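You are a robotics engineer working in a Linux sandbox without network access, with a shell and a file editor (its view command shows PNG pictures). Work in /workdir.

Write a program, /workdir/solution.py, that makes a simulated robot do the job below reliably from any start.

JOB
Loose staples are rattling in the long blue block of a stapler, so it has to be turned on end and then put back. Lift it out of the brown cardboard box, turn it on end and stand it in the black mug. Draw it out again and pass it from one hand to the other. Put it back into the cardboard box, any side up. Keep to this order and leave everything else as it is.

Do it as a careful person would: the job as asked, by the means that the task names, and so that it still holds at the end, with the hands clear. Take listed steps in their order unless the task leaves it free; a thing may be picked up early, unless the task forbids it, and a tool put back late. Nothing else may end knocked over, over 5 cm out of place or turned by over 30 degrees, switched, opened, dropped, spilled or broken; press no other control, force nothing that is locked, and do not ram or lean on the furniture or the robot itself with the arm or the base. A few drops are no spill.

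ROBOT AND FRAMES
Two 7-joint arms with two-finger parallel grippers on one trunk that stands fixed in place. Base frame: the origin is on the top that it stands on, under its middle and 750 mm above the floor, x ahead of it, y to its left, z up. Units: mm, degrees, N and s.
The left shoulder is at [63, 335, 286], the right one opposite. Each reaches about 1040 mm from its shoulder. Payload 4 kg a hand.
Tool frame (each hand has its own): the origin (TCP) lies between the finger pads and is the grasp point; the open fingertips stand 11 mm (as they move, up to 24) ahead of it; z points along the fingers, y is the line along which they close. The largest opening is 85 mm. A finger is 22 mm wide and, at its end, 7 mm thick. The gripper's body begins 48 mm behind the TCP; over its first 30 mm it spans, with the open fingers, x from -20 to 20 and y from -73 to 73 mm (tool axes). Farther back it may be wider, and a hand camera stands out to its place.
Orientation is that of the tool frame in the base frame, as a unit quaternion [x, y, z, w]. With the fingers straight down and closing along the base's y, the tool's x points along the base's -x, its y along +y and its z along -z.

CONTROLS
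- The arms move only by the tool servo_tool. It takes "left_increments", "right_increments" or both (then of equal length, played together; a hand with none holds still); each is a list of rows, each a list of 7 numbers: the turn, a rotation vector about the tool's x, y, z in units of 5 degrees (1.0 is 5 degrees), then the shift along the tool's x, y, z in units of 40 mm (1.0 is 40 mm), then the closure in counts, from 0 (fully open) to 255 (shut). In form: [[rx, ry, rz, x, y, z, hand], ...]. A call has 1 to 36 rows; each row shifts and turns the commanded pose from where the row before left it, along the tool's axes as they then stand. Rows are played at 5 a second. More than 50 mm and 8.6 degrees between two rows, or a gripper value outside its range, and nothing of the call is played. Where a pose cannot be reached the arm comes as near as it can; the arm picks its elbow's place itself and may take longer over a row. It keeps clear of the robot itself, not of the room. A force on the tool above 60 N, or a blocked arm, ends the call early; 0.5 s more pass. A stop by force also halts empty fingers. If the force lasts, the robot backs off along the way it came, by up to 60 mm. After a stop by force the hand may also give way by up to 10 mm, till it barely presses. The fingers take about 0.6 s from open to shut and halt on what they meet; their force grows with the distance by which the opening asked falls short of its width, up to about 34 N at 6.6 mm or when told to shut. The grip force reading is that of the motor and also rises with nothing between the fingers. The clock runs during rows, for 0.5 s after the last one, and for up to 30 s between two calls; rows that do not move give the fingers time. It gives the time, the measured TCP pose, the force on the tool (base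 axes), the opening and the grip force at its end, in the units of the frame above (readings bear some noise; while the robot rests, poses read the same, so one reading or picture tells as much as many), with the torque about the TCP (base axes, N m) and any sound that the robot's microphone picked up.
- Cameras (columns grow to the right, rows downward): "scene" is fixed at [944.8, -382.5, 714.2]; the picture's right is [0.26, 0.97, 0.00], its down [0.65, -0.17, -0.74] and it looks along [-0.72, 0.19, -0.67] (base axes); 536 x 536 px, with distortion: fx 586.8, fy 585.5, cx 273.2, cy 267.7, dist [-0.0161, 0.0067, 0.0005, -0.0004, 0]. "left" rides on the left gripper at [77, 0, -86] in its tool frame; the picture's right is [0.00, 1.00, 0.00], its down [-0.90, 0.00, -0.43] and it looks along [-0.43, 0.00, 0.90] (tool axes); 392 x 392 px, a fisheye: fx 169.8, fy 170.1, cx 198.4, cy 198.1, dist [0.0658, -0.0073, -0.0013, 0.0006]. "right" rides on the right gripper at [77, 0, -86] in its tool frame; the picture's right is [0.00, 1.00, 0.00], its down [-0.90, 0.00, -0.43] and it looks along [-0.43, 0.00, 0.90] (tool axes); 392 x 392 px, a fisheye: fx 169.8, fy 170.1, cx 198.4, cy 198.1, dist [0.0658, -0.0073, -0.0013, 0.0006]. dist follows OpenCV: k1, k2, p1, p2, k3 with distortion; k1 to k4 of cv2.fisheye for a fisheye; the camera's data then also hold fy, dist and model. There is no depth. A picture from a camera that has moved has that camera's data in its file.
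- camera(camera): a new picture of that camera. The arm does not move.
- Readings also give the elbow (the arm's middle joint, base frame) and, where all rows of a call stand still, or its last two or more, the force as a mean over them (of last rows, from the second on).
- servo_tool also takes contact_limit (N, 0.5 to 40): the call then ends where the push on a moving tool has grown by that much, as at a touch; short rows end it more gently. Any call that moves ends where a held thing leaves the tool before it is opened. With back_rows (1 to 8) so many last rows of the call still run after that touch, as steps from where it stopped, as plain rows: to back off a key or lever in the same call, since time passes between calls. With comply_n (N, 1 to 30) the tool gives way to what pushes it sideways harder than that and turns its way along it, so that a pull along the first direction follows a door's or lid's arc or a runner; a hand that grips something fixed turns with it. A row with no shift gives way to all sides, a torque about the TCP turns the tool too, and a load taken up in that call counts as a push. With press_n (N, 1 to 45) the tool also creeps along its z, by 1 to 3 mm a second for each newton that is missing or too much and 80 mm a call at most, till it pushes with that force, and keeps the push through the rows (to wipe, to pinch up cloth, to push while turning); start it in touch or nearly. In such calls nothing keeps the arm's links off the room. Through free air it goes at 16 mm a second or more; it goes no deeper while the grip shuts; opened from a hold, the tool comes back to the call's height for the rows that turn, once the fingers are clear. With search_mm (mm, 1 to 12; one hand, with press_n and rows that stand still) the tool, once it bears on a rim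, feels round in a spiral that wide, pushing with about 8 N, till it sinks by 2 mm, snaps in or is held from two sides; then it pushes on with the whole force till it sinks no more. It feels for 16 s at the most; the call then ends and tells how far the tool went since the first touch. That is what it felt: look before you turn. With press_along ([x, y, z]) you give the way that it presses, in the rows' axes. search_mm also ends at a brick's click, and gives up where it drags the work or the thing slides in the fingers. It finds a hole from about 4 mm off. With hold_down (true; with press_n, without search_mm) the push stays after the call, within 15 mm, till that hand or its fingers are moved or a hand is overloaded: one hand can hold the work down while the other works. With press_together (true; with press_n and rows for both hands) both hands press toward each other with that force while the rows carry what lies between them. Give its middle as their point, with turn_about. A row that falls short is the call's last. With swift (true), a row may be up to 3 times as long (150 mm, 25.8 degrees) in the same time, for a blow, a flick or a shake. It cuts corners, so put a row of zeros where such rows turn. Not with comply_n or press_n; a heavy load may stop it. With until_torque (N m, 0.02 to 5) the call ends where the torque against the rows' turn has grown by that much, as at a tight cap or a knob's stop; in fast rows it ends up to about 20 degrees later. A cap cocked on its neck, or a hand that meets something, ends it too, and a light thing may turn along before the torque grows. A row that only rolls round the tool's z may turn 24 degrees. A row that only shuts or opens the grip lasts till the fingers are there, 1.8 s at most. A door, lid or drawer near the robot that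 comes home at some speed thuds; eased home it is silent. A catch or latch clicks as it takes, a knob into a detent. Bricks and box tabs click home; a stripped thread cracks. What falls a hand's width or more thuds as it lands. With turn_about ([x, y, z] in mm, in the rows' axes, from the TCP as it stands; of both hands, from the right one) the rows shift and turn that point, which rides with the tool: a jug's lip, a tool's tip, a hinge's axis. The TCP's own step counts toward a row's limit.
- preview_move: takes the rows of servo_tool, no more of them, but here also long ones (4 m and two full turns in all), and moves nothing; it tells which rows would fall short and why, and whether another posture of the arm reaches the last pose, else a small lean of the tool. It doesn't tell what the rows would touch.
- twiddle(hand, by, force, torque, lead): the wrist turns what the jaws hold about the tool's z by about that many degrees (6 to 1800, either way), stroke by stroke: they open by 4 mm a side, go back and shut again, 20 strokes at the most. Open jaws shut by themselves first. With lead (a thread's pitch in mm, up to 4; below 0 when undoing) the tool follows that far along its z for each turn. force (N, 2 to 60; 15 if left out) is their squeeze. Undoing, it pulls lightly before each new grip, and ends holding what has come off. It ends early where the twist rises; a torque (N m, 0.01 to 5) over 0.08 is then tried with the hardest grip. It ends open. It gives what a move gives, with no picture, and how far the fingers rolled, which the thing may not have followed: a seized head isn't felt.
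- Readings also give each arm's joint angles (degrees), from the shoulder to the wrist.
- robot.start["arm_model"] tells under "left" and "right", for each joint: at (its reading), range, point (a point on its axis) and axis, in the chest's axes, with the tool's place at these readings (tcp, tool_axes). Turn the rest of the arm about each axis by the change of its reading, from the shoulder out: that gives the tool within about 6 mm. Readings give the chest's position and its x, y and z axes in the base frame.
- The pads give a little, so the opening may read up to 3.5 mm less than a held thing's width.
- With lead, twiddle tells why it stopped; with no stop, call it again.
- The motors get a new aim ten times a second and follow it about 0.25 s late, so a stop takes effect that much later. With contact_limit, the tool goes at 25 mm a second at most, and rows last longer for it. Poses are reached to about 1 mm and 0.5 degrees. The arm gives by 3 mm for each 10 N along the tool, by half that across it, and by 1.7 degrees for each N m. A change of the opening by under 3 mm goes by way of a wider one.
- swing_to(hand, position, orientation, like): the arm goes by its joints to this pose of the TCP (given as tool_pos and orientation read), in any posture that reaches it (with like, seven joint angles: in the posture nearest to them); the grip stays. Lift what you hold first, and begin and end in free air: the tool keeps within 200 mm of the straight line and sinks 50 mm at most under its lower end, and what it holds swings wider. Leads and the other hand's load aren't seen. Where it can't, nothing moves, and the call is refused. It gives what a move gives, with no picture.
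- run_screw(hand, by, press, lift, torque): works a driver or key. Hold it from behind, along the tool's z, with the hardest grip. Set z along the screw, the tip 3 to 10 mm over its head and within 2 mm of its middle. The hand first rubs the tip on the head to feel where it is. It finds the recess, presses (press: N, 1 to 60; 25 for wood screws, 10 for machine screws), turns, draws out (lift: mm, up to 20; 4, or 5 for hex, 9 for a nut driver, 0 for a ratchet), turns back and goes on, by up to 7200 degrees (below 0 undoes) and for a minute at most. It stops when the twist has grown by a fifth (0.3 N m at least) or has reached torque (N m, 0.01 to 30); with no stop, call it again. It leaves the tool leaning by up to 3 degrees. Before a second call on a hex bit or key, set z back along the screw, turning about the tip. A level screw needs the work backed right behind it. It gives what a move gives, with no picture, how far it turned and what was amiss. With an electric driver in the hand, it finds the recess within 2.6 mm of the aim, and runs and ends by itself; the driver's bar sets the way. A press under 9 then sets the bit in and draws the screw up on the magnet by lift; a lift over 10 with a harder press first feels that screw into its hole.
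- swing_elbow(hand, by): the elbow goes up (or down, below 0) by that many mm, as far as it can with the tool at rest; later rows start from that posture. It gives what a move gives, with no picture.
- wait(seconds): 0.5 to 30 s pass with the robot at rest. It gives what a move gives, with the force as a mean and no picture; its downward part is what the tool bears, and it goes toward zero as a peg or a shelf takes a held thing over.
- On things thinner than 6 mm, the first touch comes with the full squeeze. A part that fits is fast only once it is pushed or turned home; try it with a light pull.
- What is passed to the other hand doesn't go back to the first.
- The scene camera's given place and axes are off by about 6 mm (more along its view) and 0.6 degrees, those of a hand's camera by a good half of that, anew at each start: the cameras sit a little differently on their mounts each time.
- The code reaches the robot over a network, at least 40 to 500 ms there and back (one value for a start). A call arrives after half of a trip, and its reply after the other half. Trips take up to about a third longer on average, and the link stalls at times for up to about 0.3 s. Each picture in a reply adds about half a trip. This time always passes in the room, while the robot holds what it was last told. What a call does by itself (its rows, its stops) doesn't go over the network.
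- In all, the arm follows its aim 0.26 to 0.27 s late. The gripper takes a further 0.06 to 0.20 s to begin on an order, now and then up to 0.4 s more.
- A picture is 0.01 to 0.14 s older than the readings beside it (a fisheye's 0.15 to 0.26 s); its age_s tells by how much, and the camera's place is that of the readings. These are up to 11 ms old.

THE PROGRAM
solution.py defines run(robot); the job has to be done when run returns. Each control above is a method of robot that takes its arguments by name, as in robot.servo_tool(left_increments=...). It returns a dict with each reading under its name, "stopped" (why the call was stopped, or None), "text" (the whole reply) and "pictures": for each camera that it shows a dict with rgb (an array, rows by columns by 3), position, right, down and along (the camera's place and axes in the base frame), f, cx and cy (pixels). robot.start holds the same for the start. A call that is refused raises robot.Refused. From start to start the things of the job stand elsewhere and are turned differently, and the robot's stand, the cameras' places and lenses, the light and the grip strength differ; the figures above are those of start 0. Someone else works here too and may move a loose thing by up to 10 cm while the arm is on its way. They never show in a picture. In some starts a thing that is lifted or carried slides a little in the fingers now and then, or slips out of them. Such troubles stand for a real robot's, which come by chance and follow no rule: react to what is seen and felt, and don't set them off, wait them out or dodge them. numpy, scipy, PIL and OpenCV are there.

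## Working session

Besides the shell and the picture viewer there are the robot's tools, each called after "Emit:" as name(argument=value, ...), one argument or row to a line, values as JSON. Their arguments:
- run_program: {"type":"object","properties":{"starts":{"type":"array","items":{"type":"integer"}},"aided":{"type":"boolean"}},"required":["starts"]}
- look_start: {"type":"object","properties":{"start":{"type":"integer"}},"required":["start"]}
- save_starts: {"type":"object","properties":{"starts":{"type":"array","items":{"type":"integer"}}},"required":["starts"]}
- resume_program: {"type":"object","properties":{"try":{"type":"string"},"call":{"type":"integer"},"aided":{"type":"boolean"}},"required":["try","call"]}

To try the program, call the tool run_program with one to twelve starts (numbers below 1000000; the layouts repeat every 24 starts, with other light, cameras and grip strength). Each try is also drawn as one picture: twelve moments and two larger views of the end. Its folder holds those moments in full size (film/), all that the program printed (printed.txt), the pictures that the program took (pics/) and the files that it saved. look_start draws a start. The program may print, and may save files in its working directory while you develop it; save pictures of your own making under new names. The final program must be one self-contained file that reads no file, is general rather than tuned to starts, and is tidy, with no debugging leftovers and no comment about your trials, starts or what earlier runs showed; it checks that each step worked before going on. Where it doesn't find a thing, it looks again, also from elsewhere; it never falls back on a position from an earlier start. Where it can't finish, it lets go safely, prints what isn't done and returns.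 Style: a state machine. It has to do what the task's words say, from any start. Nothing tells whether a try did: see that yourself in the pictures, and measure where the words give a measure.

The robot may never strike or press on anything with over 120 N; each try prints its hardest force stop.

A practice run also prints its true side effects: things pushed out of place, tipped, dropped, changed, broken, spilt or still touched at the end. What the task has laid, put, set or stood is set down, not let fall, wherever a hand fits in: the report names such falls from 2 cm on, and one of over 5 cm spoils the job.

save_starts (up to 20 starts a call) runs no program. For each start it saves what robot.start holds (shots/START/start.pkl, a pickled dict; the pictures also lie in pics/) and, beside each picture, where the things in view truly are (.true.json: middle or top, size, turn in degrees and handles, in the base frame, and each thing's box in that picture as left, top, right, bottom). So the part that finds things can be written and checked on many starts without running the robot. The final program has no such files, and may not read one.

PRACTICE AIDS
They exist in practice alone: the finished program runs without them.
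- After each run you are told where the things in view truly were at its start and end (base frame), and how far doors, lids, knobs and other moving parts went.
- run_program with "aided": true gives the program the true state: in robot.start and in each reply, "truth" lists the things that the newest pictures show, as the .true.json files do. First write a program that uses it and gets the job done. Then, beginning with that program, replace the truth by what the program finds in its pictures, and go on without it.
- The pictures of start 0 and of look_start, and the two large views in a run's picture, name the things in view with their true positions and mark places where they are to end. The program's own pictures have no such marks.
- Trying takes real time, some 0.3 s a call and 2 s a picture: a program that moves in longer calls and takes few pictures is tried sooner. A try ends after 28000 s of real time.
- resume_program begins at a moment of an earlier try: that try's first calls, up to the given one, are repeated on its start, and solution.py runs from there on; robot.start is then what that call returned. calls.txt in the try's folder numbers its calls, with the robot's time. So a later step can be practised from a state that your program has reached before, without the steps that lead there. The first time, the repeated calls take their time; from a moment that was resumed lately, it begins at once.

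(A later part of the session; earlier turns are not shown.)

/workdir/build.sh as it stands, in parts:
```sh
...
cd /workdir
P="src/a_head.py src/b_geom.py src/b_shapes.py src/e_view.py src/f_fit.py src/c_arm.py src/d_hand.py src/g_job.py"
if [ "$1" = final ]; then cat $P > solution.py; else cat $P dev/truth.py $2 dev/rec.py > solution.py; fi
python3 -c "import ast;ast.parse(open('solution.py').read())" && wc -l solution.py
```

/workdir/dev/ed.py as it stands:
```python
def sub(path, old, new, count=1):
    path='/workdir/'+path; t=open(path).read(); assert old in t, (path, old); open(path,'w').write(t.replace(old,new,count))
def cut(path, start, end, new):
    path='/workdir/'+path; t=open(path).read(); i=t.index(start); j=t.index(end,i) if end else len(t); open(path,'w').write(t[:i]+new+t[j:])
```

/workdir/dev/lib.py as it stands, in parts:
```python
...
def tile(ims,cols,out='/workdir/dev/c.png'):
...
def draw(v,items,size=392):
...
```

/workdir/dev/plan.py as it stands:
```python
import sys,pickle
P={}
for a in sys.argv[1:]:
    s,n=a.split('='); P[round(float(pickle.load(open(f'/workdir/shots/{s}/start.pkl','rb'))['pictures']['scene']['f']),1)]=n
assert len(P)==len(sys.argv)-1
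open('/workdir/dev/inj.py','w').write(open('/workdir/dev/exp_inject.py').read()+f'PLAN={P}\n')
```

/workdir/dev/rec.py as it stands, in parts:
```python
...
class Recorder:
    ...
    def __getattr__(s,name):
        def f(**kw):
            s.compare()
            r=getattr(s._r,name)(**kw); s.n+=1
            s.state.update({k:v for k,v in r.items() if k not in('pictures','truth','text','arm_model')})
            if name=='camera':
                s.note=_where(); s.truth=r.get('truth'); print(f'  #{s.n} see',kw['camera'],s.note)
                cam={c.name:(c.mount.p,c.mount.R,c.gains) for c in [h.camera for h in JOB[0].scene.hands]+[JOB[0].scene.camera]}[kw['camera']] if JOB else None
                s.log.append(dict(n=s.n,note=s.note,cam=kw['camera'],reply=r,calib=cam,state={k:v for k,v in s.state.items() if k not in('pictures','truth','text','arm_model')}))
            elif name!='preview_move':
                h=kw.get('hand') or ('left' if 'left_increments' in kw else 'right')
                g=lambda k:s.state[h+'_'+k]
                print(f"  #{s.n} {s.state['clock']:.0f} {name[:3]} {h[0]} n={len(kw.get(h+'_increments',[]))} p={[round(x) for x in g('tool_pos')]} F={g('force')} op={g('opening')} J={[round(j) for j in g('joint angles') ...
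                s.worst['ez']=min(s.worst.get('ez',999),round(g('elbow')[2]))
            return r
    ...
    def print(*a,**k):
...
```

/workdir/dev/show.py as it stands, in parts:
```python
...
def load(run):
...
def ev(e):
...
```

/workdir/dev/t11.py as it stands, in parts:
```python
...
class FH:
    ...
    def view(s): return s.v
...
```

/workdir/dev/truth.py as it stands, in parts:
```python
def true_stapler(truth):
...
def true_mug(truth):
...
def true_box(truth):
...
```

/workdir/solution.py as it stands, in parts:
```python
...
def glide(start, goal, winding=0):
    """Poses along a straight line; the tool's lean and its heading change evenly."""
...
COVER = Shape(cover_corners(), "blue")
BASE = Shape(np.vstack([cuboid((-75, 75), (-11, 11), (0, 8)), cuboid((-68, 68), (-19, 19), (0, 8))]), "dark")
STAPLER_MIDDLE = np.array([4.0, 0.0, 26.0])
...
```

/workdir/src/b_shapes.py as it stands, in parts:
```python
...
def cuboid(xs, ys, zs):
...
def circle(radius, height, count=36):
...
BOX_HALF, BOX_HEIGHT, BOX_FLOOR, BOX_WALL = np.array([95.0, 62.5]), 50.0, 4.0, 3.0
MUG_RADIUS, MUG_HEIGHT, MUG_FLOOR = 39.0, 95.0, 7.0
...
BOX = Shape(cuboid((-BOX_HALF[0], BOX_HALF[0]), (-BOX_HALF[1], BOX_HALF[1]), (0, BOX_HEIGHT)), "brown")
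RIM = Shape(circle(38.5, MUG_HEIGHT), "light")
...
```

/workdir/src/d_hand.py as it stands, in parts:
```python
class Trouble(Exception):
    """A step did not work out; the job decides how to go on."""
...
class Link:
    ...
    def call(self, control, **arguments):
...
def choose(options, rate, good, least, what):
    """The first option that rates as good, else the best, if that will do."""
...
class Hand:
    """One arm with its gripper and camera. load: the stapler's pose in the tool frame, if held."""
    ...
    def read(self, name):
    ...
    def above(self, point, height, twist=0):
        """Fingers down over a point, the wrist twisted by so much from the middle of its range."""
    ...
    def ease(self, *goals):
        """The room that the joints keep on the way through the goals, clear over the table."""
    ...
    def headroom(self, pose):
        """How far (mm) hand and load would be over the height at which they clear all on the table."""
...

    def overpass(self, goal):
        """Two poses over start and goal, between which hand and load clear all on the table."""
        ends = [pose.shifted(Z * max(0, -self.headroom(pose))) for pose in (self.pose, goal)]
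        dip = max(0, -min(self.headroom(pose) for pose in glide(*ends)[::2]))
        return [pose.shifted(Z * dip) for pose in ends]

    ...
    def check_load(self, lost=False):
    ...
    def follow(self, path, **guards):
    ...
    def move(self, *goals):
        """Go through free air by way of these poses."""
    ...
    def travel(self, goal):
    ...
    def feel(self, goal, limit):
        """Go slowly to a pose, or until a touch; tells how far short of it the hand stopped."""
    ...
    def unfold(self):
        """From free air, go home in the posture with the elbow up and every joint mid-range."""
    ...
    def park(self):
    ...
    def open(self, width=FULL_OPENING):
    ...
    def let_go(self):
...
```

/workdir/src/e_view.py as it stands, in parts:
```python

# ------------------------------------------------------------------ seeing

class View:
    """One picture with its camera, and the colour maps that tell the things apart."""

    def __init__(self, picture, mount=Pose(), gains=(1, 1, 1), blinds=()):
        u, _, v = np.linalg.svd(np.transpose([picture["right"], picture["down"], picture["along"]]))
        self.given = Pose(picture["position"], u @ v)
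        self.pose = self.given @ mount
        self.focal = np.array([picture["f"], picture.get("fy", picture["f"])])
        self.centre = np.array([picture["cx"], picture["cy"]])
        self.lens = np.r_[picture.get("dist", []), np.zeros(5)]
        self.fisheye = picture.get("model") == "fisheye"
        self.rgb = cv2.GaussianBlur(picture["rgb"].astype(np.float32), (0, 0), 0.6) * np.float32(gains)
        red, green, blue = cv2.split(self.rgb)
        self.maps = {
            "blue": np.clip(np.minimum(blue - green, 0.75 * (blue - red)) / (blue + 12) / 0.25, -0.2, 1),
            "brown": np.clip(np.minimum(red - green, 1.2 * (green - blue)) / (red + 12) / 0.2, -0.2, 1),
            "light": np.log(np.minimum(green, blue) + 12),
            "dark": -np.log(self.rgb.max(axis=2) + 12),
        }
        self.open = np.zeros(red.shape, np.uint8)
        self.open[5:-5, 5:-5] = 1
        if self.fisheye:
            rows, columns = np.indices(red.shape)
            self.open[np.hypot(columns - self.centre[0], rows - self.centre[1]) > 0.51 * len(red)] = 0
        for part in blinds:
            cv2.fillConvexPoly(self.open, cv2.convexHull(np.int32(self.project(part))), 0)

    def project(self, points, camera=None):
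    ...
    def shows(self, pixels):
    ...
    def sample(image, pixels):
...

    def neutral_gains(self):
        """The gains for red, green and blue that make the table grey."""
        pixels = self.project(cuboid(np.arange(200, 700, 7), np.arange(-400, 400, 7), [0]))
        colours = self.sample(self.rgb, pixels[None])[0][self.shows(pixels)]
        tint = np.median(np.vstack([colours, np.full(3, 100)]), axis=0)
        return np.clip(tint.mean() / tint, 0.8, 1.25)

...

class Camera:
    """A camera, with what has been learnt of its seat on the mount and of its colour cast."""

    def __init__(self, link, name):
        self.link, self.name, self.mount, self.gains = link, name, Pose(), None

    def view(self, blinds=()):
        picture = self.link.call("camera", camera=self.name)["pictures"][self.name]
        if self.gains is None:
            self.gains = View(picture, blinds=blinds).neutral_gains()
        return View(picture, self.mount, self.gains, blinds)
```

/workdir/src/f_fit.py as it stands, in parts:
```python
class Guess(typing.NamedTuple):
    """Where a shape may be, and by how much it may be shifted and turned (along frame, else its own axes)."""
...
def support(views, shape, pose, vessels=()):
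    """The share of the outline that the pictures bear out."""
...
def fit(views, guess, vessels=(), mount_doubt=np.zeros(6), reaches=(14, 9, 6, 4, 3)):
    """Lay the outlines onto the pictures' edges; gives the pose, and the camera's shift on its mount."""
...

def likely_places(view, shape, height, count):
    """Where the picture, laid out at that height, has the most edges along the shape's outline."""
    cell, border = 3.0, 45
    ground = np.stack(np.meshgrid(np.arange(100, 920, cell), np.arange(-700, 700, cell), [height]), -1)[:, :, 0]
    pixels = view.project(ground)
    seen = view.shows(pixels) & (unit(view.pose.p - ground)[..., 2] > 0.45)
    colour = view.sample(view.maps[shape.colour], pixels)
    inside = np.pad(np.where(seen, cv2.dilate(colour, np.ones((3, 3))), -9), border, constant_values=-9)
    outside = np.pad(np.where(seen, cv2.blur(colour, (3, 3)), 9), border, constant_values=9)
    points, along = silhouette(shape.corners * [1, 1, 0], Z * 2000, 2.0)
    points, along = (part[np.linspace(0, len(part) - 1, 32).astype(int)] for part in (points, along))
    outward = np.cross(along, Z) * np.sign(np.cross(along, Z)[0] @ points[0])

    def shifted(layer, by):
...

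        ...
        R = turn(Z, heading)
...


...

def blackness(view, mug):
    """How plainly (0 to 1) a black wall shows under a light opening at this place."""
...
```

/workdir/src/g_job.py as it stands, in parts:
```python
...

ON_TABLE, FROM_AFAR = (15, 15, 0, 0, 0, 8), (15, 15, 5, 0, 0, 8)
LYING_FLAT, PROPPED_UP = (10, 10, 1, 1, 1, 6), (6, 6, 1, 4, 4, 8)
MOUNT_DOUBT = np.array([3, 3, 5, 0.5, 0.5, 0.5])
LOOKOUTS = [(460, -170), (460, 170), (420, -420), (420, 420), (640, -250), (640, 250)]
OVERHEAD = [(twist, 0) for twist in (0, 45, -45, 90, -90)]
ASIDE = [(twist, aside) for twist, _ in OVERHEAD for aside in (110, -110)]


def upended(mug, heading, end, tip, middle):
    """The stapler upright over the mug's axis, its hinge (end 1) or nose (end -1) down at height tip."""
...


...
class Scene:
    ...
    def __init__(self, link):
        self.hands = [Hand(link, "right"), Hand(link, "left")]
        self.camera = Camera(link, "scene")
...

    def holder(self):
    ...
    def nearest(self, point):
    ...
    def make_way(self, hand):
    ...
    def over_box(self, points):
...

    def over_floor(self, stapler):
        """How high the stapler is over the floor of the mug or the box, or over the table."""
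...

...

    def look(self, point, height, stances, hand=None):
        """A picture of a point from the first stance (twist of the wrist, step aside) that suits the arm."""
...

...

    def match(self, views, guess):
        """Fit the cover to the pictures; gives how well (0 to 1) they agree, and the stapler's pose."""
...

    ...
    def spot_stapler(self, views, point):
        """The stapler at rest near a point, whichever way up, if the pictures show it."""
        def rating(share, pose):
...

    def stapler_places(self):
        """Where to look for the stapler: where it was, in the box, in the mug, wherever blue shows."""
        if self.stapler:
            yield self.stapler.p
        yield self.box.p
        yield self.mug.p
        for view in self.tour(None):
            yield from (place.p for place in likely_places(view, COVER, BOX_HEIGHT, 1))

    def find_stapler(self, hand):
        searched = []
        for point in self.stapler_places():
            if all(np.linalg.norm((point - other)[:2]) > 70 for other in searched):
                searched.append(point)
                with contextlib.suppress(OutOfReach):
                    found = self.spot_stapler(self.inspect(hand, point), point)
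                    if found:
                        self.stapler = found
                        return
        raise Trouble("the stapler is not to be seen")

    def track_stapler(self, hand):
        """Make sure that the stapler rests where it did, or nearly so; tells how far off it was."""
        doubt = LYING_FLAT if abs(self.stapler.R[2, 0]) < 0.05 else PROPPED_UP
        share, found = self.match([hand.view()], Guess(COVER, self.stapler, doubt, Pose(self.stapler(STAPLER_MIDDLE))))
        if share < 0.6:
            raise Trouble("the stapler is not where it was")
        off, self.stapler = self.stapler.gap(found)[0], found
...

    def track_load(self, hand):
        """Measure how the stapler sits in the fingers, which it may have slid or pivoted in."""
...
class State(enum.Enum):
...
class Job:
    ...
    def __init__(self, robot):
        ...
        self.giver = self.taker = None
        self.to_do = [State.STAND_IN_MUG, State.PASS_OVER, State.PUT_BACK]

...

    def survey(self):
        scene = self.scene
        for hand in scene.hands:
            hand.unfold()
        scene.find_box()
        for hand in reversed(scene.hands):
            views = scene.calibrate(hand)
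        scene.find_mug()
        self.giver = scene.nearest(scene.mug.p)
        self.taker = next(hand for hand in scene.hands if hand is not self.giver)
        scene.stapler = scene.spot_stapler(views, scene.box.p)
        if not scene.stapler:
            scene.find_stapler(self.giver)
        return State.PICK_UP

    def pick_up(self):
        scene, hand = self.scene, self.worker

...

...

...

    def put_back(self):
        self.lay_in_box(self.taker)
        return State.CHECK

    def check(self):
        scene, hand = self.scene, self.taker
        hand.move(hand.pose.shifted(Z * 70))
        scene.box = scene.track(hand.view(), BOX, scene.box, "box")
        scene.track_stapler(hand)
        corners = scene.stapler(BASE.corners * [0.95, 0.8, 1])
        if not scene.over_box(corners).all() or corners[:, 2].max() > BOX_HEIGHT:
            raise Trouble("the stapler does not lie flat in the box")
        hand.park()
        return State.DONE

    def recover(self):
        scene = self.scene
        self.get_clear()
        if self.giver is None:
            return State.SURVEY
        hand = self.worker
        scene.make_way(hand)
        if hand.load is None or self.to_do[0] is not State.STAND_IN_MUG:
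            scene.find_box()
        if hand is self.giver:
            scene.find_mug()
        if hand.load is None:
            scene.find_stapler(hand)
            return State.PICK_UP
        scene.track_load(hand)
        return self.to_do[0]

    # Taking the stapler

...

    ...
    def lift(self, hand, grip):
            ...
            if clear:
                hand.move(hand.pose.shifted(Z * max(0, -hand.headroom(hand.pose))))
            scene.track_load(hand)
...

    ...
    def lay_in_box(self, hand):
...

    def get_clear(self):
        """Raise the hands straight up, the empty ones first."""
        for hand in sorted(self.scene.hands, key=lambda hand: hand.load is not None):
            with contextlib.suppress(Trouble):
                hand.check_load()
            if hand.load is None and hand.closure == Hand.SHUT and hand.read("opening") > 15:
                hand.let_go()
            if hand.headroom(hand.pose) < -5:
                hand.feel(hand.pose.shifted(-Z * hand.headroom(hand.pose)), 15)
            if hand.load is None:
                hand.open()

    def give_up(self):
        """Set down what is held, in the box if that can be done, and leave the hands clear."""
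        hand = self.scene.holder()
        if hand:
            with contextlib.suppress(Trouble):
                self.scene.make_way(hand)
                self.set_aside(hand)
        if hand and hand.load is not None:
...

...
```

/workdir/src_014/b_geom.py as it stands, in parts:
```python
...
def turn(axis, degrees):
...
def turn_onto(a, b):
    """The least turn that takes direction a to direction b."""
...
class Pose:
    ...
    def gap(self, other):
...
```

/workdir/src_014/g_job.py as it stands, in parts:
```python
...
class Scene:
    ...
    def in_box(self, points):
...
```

View /workdir/dev/c.png

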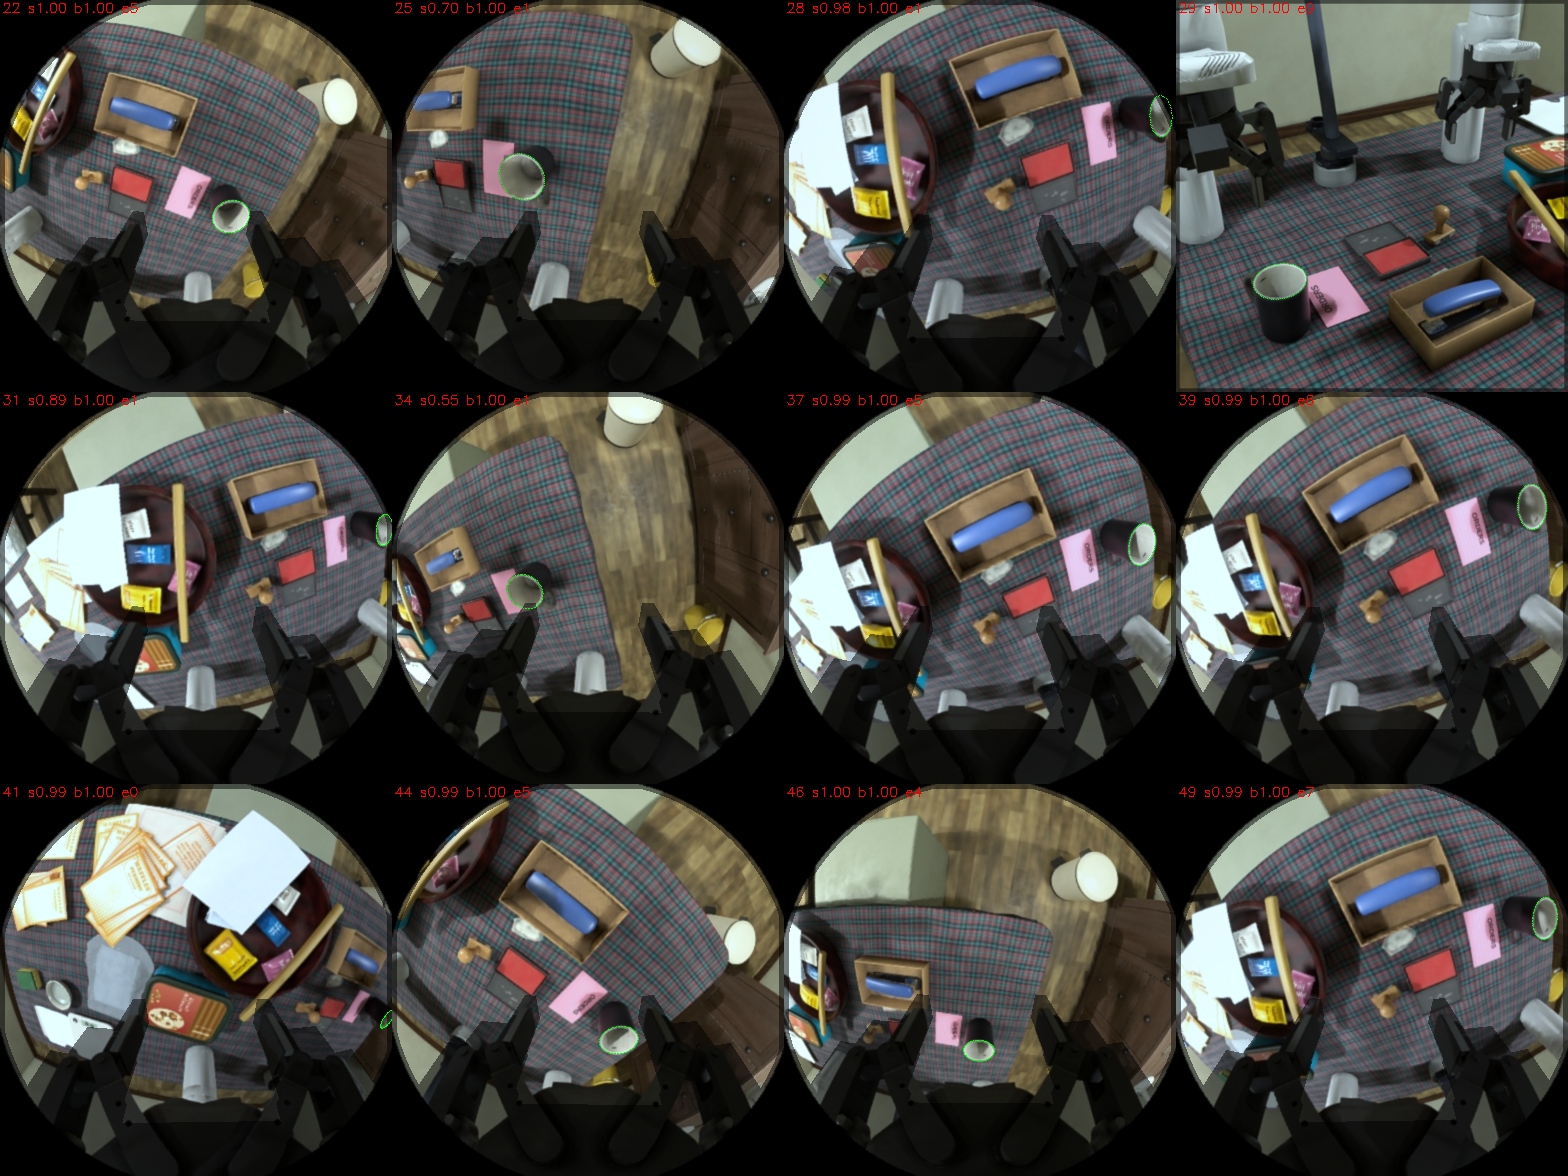

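```bash
cd /workdir && cp -r src src_017 && cat > /tmp/e1.py <<'EOF'
exec(open('/workdir/dev/ed.py').read())
cut('src/f_fit.py','def blackness(view, mug):',None,'''def locate(views, shape, near):
    """How well (0 to 1) the pictures show the box or the mug at or around a pose, and where."""
    def rated(start):
        flipped = start @ Pose(R=turn(Z, 180))
        pose = fit(views, Guess(shape, start if start.gap(near)[1] < 90 else flipped, ON_TABLE))[0]
        return support(views, shape, pose), pose

    found = [rated(near)]
    if found[0][0] < 0.8:
        found += [rated(place) for view in views for place in likely_places(view, shape, 4)
                  if place.gap(near)[0] < 150]
    return max(found, key=lambda rating: rating[0])


def blackness(view, mug):
    """The share of the mug's near wall that shows black."""
    facing = turn_onto(X, (view.pose.p - mug.p) * [1, 1, 0])
    arc = circle(MUG_RADIUS, 0)[np.arange(-5, 6)] @ facing.T
    return view.share(mug.p + np.vstack([arc + Z * height for height in (25, 45, 65)]), "dark", -math.log(75))


def brownness(view, box):
    """The share of the box's opening that shows brown."""
    grid = cuboid(*np.linspace(-0.85 * BOX_HALF, 0.85 * BOX_HALF, 9).T, [BOX_HEIGHT])
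    return view.share(box(grid), "brown", 0.4)
''')
sub('src/f_fit.py','def likely_places(view, shape, height, count):\n    """Where the picture, laid out at that height, has the most edges along the shape\'s outline."""\n    cell, border = 3.0, 45\n',
 'def likely_places(view, shape, count):\n    """Where the picture, laid out at the height of the shape\'s top, has the most edges along its outline."""\n    cell, border, height = 3.0, 45, shape.corners[:, 2].max()\n')
sub('src/e_view.py','''    def neutral_gains(self):''','''    def share(self, points, colour, least):
        """The share of the points in view that have at least so much of a colour."""
        pixels = self.project(points)
        coloured = (self.sample(self.maps[colour], pixels[None])[0] > least)[self.shows(pixels)]
        return coloured.sum() / max(len(coloured), len(points) / 3)

    def neutral_gains(self):''')
EOF
python3 /tmp/e1.py
cat > dev/t17.py <<'EOF'
import sys; sys.argv=['x']
exec(open('/workdir/dev/t11.py').read())
from multiprocessing import Pool
def one(d):
    run=os.path.basename(d); L=load(run); out=[]
    for n,e in L.items():
        T=e['reply'].get('truth') or []; M=true_mug(T); B=true_box(T); S=true_stapler(T)
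        if 'find_mug' in e['note'] and M is not None and n<200:
            v=ev(e)
            if v.shows(v.project(M+RIM.corners)).mean()>.75 and np.linalg.norm((v.pose.p-M)[:2])>90:
                full=S is not None and np.linalg.norm((S.p-M)[:2])<60 and S.p[2]<100
                out.append(('black '+('full' if full else 'empty'),blackness(v,Pose(M)),run,n))
        if e['note'] in('put_back','check') and B is not None:
            v=ev(e); s,F=locate([v],BOX,B); out+=[('box '+e['note'],s,run,n),('err '+e['note'],F.gap(B)[0],run,n)]
    cal=[e for e in L.values() if 'calibrate' in e['note']][:6]; B=true_box(cal[0]['reply']['truth'])
    for g in (cal[:3],cal[3:]):
        vs=[ev(e) for e in g]; s,F=locate(vs,BOX,B); out.append(('box3 uncal',s,run,0)); out.append(('brown',max(brownness(v,F) for v in vs),run,0)); out.append(('brown min',min(brownness(v,F) for v in vs),run,0))
        F,m=fit(vs,Guess(BOX,B,ON_TABLE),mount_doubt=MOUNT_DOUBT)
        for v in vs: v.pose=v.pose@m
        out.append(('cal min',min(support([v],BOX,F) for v in vs),run,0))
        for pl in likely_places(vs[0],BOX,4)+likely_places(vs[2],BOX,4):
            F=fit(vs,Guess(BOX,pl,ON_TABLE))[0]
            if F.gap(B)[0]>10: out.append(('box3 false'+(' far' if F.gap(B)[0]>150 else ''),support(vs,BOX,F),run,0))
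            if F.gap(B)[0]>150: out.append(('brown false',max(brownness(v,F) for v in vs),run,0))
    return out
R=collections.defaultdict(list)
for o in Pool(2).map(one,sorted(glob.glob('/workdir/runs/01[457]_*'))):
    for k,*r in o: R[k].append(r)
for k,a in R.items(): a.sort(); print(k,len(a),np.percentile([r[0] for r in a],[0,10,50,90,100]),[r[1:] for r in a[:2]])
EOF
time python3 dev/t17.py
```

```text
black empty 144 [0.   0.53 0.97 1.   1.  ] [['014_start3', 57], ['014_start3', 84]]
box put_back 20 [0.   0.45 0.81 0.85 0.87] [['017_start24', 178], ['017_start24', 207]]
err put_back 20 [0.   0.56 1.22 3.11 7.08] [['017_start24', 178], ['014_start14', 72]]
box check 19 [0.   0.   0.96 0.98 0.99] [['017_start24', 151], ['017_start24', 184]]
err check 19 [0.   0.   1.01 1.75 7.11] [['017_start24', 151], ['017_start24', 184]]
box3 uncal 46 [0.45 0.6  0.73 0.83 0.87] [['014_start3', 0], ['014_start8', 0]]
brown 46 [0.65 0.74 0.74 0.74 0.78] [['017_start20', 0], ['014_start13', 0]]
brown min 46 [0.53 0.62 0.69 0.74 0.74] [['017_start18', 0], ['017_start20', 0]]
cal min 46 [0.76 0.79 0.86 0.92 0.95] [['014_start15', 0], ['014_start15', 0]]
box3 false 177 [0.15 0.25 0.4  0.45 0.55] [['017_start19', 0], ['017_start21', 0]]
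box3 false far 99 [0.07 0.22 0.29 0.34 0.38] [['015_start11', 0], ['014_start3', 0]]
brown false 99 [0.1  0.25 0.43 0.68 0.77] [['015_start17', 0], ['015_start15', 0]]
black full 28 [0.21 0.91 0.97 1.   1.  ] [['017_start20', 199], ['017_start19', 90]]
real	1m0.225s
user	1m45.766s
sys	0m4.512s
```

```bash
cd /workdir && cat > dev/t18.py <<'EOF'
import sys; B_=sys.argv[1:]; sys.argv=['x']
exec(open('/workdir/dev/t11.py').read())
ims=[]
for a in B_:
    run,n=a.split(':'); e=load(run)[int(n)]; v=ev(e); T=e['reply']['truth']; B=true_box(T); s,F=locate([v],BOX,B)
    im=draw(v,[(BOX,B,(0,0,255)),(BOX,F,(0,255,0))]); cv2.putText(im,f"{a} {e['note']} {s:.2f}",(2,12),0,0.45,(0,255,255),1); ims.append(im); print(a,e['calib'][2])
tile(ims,4)
EOF
python3 dev/t18.py 017_start24:178 017_start24:151 014_start14:72 017_start24:145; grep -n "put_back" runs/017_start24/log.txt | head; grep -n put_back runs/014_start14/log.txt
```

```text
017_start24:178 [0.92 1.01 1.08]
017_start24:151 [0.92 1.01 1.08]
014_start14:72 [0.98 1.02 1.  ]
017_start24:145 [0.92 1.01 1.08]
152:  #113 see left put_back/track_load
154:  #114 see left put_back
195:  #144 see left put_back/track_load
197:  #145 see left put_back
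241:  #177 see left put_back/track_load
243:  #178 see left put_back
282:  #206 see left put_back/track_load
284:  #207 see left put_back
332:  #242 see left put_back/track_load
334:  #243 see left put_back
94:  #71 see left put_back/track_load
96:  #72 see left put_back
```

View /workdir/dev/c.png

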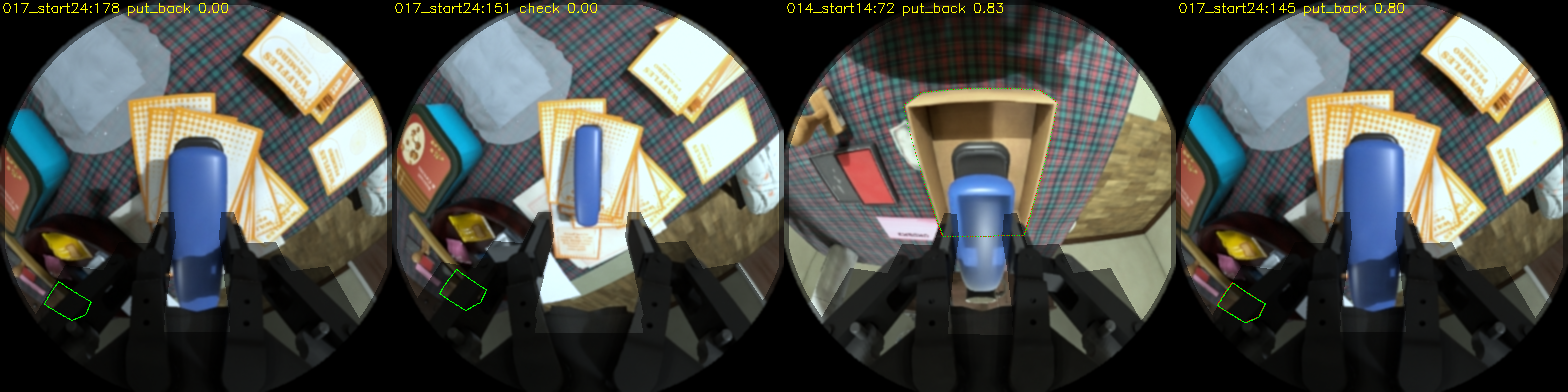

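```bash
cd /workdir && cat > /tmp/e2.py <<'EOF'
exec(open('/workdir/dev/ed.py').read())
cut('src/e_view.py','    def share(self, points','    def neutral_gains','')
cut('src/e_view.py','class Camera:',None,'''class Camera:
    """A camera, with what has been learnt of its seat on the mount and of its colour cast."""

    MOUNT_DOUBT = np.array([3, 3, 5, 0.5, 0.5, 0.5])

    def __init__(self, link, name):
        self.link, self.name, self.mount, self.gains = link, name, None, None

    def view(self, blinds=()):
        picture = self.link.call("camera", camera=self.name)["pictures"][self.name]
        if self.gains is None:
            self.gains = View(picture, blinds=blinds).neutral_gains()
        return View(picture, self.mount or Pose(), self.gains, blinds)

    def calibrate(self, views, guess):
        """Learn the seat from pictures of a known shape; gives their least likeness to it, and its pose."""
        pose, mount = fit(views, guess, mount_doubt=self.MOUNT_DOUBT)
        for view in views:
            view.pose = view.pose @ mount
        share = min(likeness([view], guess.shape, pose) for view in views)
        if share > LIKE:
            self.mount = mount
        return share, pose
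''')
sub('src/e_view.py','''        self.given = Pose(picture["position"], u @ v)
        self.pose = self.given @ mount
''','''        self.pose = Pose(picture["position"], u @ v) @ mount
''')
sub('src/e_view.py','''# ------------------------------------------------------------------ seeing

''','''# ------------------------------------------------------------------ seeing

LIKE = 0.55  # the likeness from which a thing counts as seen
ON_TABLE, FROM_AFAR = (15, 15, 0, 0, 0, 8), (15, 15, 5, 0, 0, 8)
LYING_FLAT, PROPPED_UP = (10, 10, 1, 1, 1, 6), (6, 6, 1, 4, 4, 8)


''')
cut('src/f_fit.py','def locate(views',None,'''def brownness(view, box):
    """The share of the box's opening that shows brown."""
    pixels = view.project(box(cuboid(*np.linspace(-0.85 * BOX_HALF, 0.85 * BOX_HALF, 9).T, [BOX_HEIGHT])))
    brown = view.sample(view.maps["brown"], pixels[None])[0][view.shows(pixels)] > 0.4
    return brown.sum() / max(len(brown), 20)


def likeness(views, shape, pose):
    """How well (0 to 1) the pictures show the mug's rim, or the box with its brown inside, in this pose."""
    brown = max(brownness(view, pose) for view in views) if shape is BOX else 1
    return support(views, shape, pose) * min(1, brown / 0.45)


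def locate(views, shape, near):
    """The best likeness of the box or the mug at or around a pose, and where that is."""
    def rated(start):
        flipped = start @ Pose(R=turn(Z, 180))
        pose = fit(views, Guess(shape, start if start.gap(near)[1] < 90 else flipped, ON_TABLE))[0]
        return likeness(views, shape, pose), pose

    found = [rated(near)]
    if found[0][0] < 0.75:
        found += [rated(place) for view in views for place in likely_places(view, shape, 4)
                  if place.gap(near)[0] < 150]
    return max(found, key=lambda rating: rating[0])
''')
cut('src/g_job.py','ON_TABLE, FROM_AFAR =','def upended','''LOOKOUTS = [(460, -170), (460, 170), (420, -420), (420, 420), (640, -250), (640, 250)]


''')
cut('src/g_job.py','    def look(self, point','    def match(self, views','''    def look(self, hand, point, height, stances):
        """A picture of a point from the first stance (twist of the wrist, step aside) that suits the arm."""
        self.make_way(hand)
        poses = [hand.raised(hand.above(point, height, twist) @ Pose(Y * aside)) for twist, aside in stances]
        hand.travel(choose(poses, hand.ease, 18, 3, f"look at {np.round(point[:2])}"))
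        return hand.view(past_load=True)

    def inspect(self, hand, point):
        """Three close pictures of a place from different sides."""
        return [self.look(hand, point, height, [(side * twist, -side * aside)
                                                for aside in (120, 60, 0) for twist in (60, 30, 0)])
                for side, height in ((-1, 240), (0, 200), (1, 200))]

    def tour(self):
        """Pictures from the scene camera, then from over one part of the table after another."""
        yield self.camera.view()
        for place in LOOKOUTS:
            point = np.r_[place, 0]
            with contextlib.suppress(OutOfReach):
                yield self.look(self.holder() or self.nearest(point), point, 300,
                                [(twist, 0) for twist in (0, 45, -45, 90, -90)])

    def sightings(self, shape, last_seen):
        """Where the box or the mug may be: where it was last seen, then wherever it shows from afar."""
        if last_seen:
            yield last_seen
        for view in self.tour():
            fits = [fit([view], Guess(shape, place, FROM_AFAR))[0] for place in likely_places(view, shape, 6)]
            rated = sorted(((likeness([view], shape, pose), pose) for pose in fits), key=lambda r: -r[0])
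            yield from (Pose(pose.p * [1, 1, 0], pose.R) for share, pose in rated[:2] if share > LIKE)

    def find(self, hand, shape, name, last_seen):
        """The box or the mug, made sure of from three sides, and those pictures."""
        refuted = []
        for place in self.sightings(shape, last_seen):
            if all(place.gap(other)[0] > 30 for other in refuted):
                with contextlib.suppress(OutOfReach):
                    looker = hand or self.nearest(place.p)
                    views = self.inspect(looker, place.p)
                    share, pose = locate(views, shape, place)
                    if looker.camera.mount is None:
                        share, pose = looker.camera.calibrate(views, Guess(shape, pose, ON_TABLE))
                    if share > LIKE:
                        return pose, views
                    refuted.append(place)
        raise Trouble(f"the {name} is not to be seen")

    def find_box(self, hand):
        self.box, views = self.find(hand, BOX, "box", self.box)
        return views

    def find_mug(self, hand=None):
        self.mug = self.find(hand, RIM, "mug", self.mug)[0]

    def track(self, view, shape, pose, name):
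        """The box or the mug in one picture from close by, where it was or nearly so."""
        share, found = locate([view], shape, pose)
        if share < LIKE - 0.1 or found.gap(pose)[0] > 20:
            raise Trouble(f"the {name} is not where it was")
        return found

''')
cut('src/g_job.py','    def stapler_places(self):','    def track_stapler','''    def stapler_places(self):
        """Where to look for the stapler: where it was, in the box, in the mug, wherever blue shows."""
        if self.stapler:
            yield self.stapler.p
        yield self.box.p
        yield self.mug.p
        for view in self.tour():
            yield from (place.p for place in likely_places(view, COVER, 1))

    def find_stapler(self, hand, box_views):
        """Find the stapler in the pictures of the box, or else look for it."""
        found = self.spot_stapler(box_views, self.box.p)
        if found and self.over_box(found(STAPLER_MIDDLE)):
            self.stapler = found
            return
        self.stapler, searched = found or self.stapler, []
        for point in self.stapler_places():
            if all(np.linalg.norm((point - other)[:2]) > 70 for other in searched):
                searched.append(point)
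                with contextlib.suppress(OutOfReach):
                    found = self.spot_stapler(self.inspect(hand, point), point)
                    if found:
                        self.stapler = found
                        return
        raise Trouble("the stapler is not to be seen")

''')
sub('src/g_job.py','''    def over_floor(self, stapler):''','''    def in_box(self, stapler):
        """Whether the stapler lies within the box, and not on its edge."""
        corners = stapler(BASE.corners * [0.95, 0.8, 1])
        return self.over_box(corners).all() and abs(stapler.R[2, 0]) < 0.2 and self.over_floor(stapler) < 10

    def over_floor(self, stapler):''')
sub('src/g_job.py','self.to_do = [State.STAND_IN_MUG, State.PASS_OVER, State.PUT_BACK]','self.to_do = [State.STAND_IN_MUG, State.PASS_OVER, State.PUT_BACK, State.CHECK]')
cut('src/g_job.py','    def survey(self):','    def pick_up','''    def survey(self):
        scene = self.scene
        for hand in scene.hands:
            hand.unfold()
        for hand in scene.hands:
            box_views = scene.find_box(hand)
        scene.find_mug()
        giver = scene.nearest(scene.mug.p)
        scene.find_stapler(giver, box_views)
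        self.giver, self.taker = giver, next(hand for hand in scene.hands if hand is not giver)
        return State.PICK_UP

''')
sub('src/g_job.py','self.hands = [Hand(link, "right"), Hand(link, "left")]','self.hands = [Hand(link, "left"), Hand(link, "right")]')
cut('src/g_job.py','    def put_back(self):','    # Taking the stapler','''    def put_back(self):
        self.lay_in_box(self.taker)
        self.to_do.remove(State.PUT_BACK)
        return State.CHECK

    def check(self):
        scene, hand = self.scene, self.taker
        scene.find_stapler(hand, scene.find_box(hand))
        if not scene.in_box(scene.stapler):
            print("The stapler does not lie in the box; taking it up again.")
            self.to_do.insert(0, State.PUT_BACK)
            return State.PICK_UP
        self.to_do.remove(State.CHECK)
        hand.park()
        return State.DONE

    def recover(self):
        scene, hand = self.scene, self.worker
        self.get_clear()
        if hand is None:
            return State.SURVEY
        if self.to_do in ([], [State.CHECK]):
            return State.CHECK if self.to_do else State.DONE
        if hand is self.giver:
            scene.find_mug(hand)
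        box_views = scene.find_box(hand)
        if hand.load is None:
            scene.find_stapler(hand, box_views)
            return State.PICK_UP
        scene.track_load(hand)
        return self.to_do[0]

''')
cut('src/g_job.py','    def get_clear(self):','    def give_up','''    def get_clear(self):
        """Raise the hands straight up, the empty ones first, and unfold an arm that is cramped."""
        hands = sorted(self.scene.hands, key=lambda hand: hand.load is not None)
        for hand in hands:
            with contextlib.suppress(Trouble):
                hand.check_load()
            if hand.load is None and hand.closure == Hand.SHUT and hand.read("opening") > 15:
                hand.let_go()
            if hand.headroom(hand.pose) < -5:
                hand.feel(hand.raised(hand.pose), 15)
            if hand.load is None:
                hand.open()
        for hand in hands:
            if hand.ease(hand.home) < 10:
                self.scene.make_way(hand)
                hand.follow(glide(hand.pose, hand.pose.shifted(Z * 100)))
                hand.unfold()

''')
sub('src/g_job.py','hand.move(hand.pose.shifted(Z * max(0, -hand.headroom(hand.pose))))','hand.move(hand.raised(hand.pose))')
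sub('src/d_hand.py','''    def overpass(self, goal):''','''    def raised(self, pose):
        return pose.shifted(Z * max(0, -self.headroom(pose)))

    def overpass(self, goal):''')
sub('src/d_hand.py','ends = [pose.shifted(Z * max(0, -self.headroom(pose))) for pose in (self.pose, goal)]','ends = [self.raised(self.pose), self.raised(goal)]')
sub('dev/rec.py',"cam={c.name:(c.mount.p,c.mount.R,c.gains)","cam={c.name:((c.mount or Pose()).p,(c.mount or Pose()).R,c.gains)")
EOF
python3 /tmp/e2.py && sed -i 's/^SIDE=1/SIDE=-1/' dev/exp_inject.py && python3 dev/plan.py 19=boxmoved+mugmovedfull 20=droplift+dropdraw 22=side 23=mirror+regrip 24=table+mugmoved2 18=mugmoved+boxmovedlate && ./build.sh dev dev/inj.py && python3 -m pyflakes solution.py 2>/dev/null | head
```

```text
1384 solution.py
```

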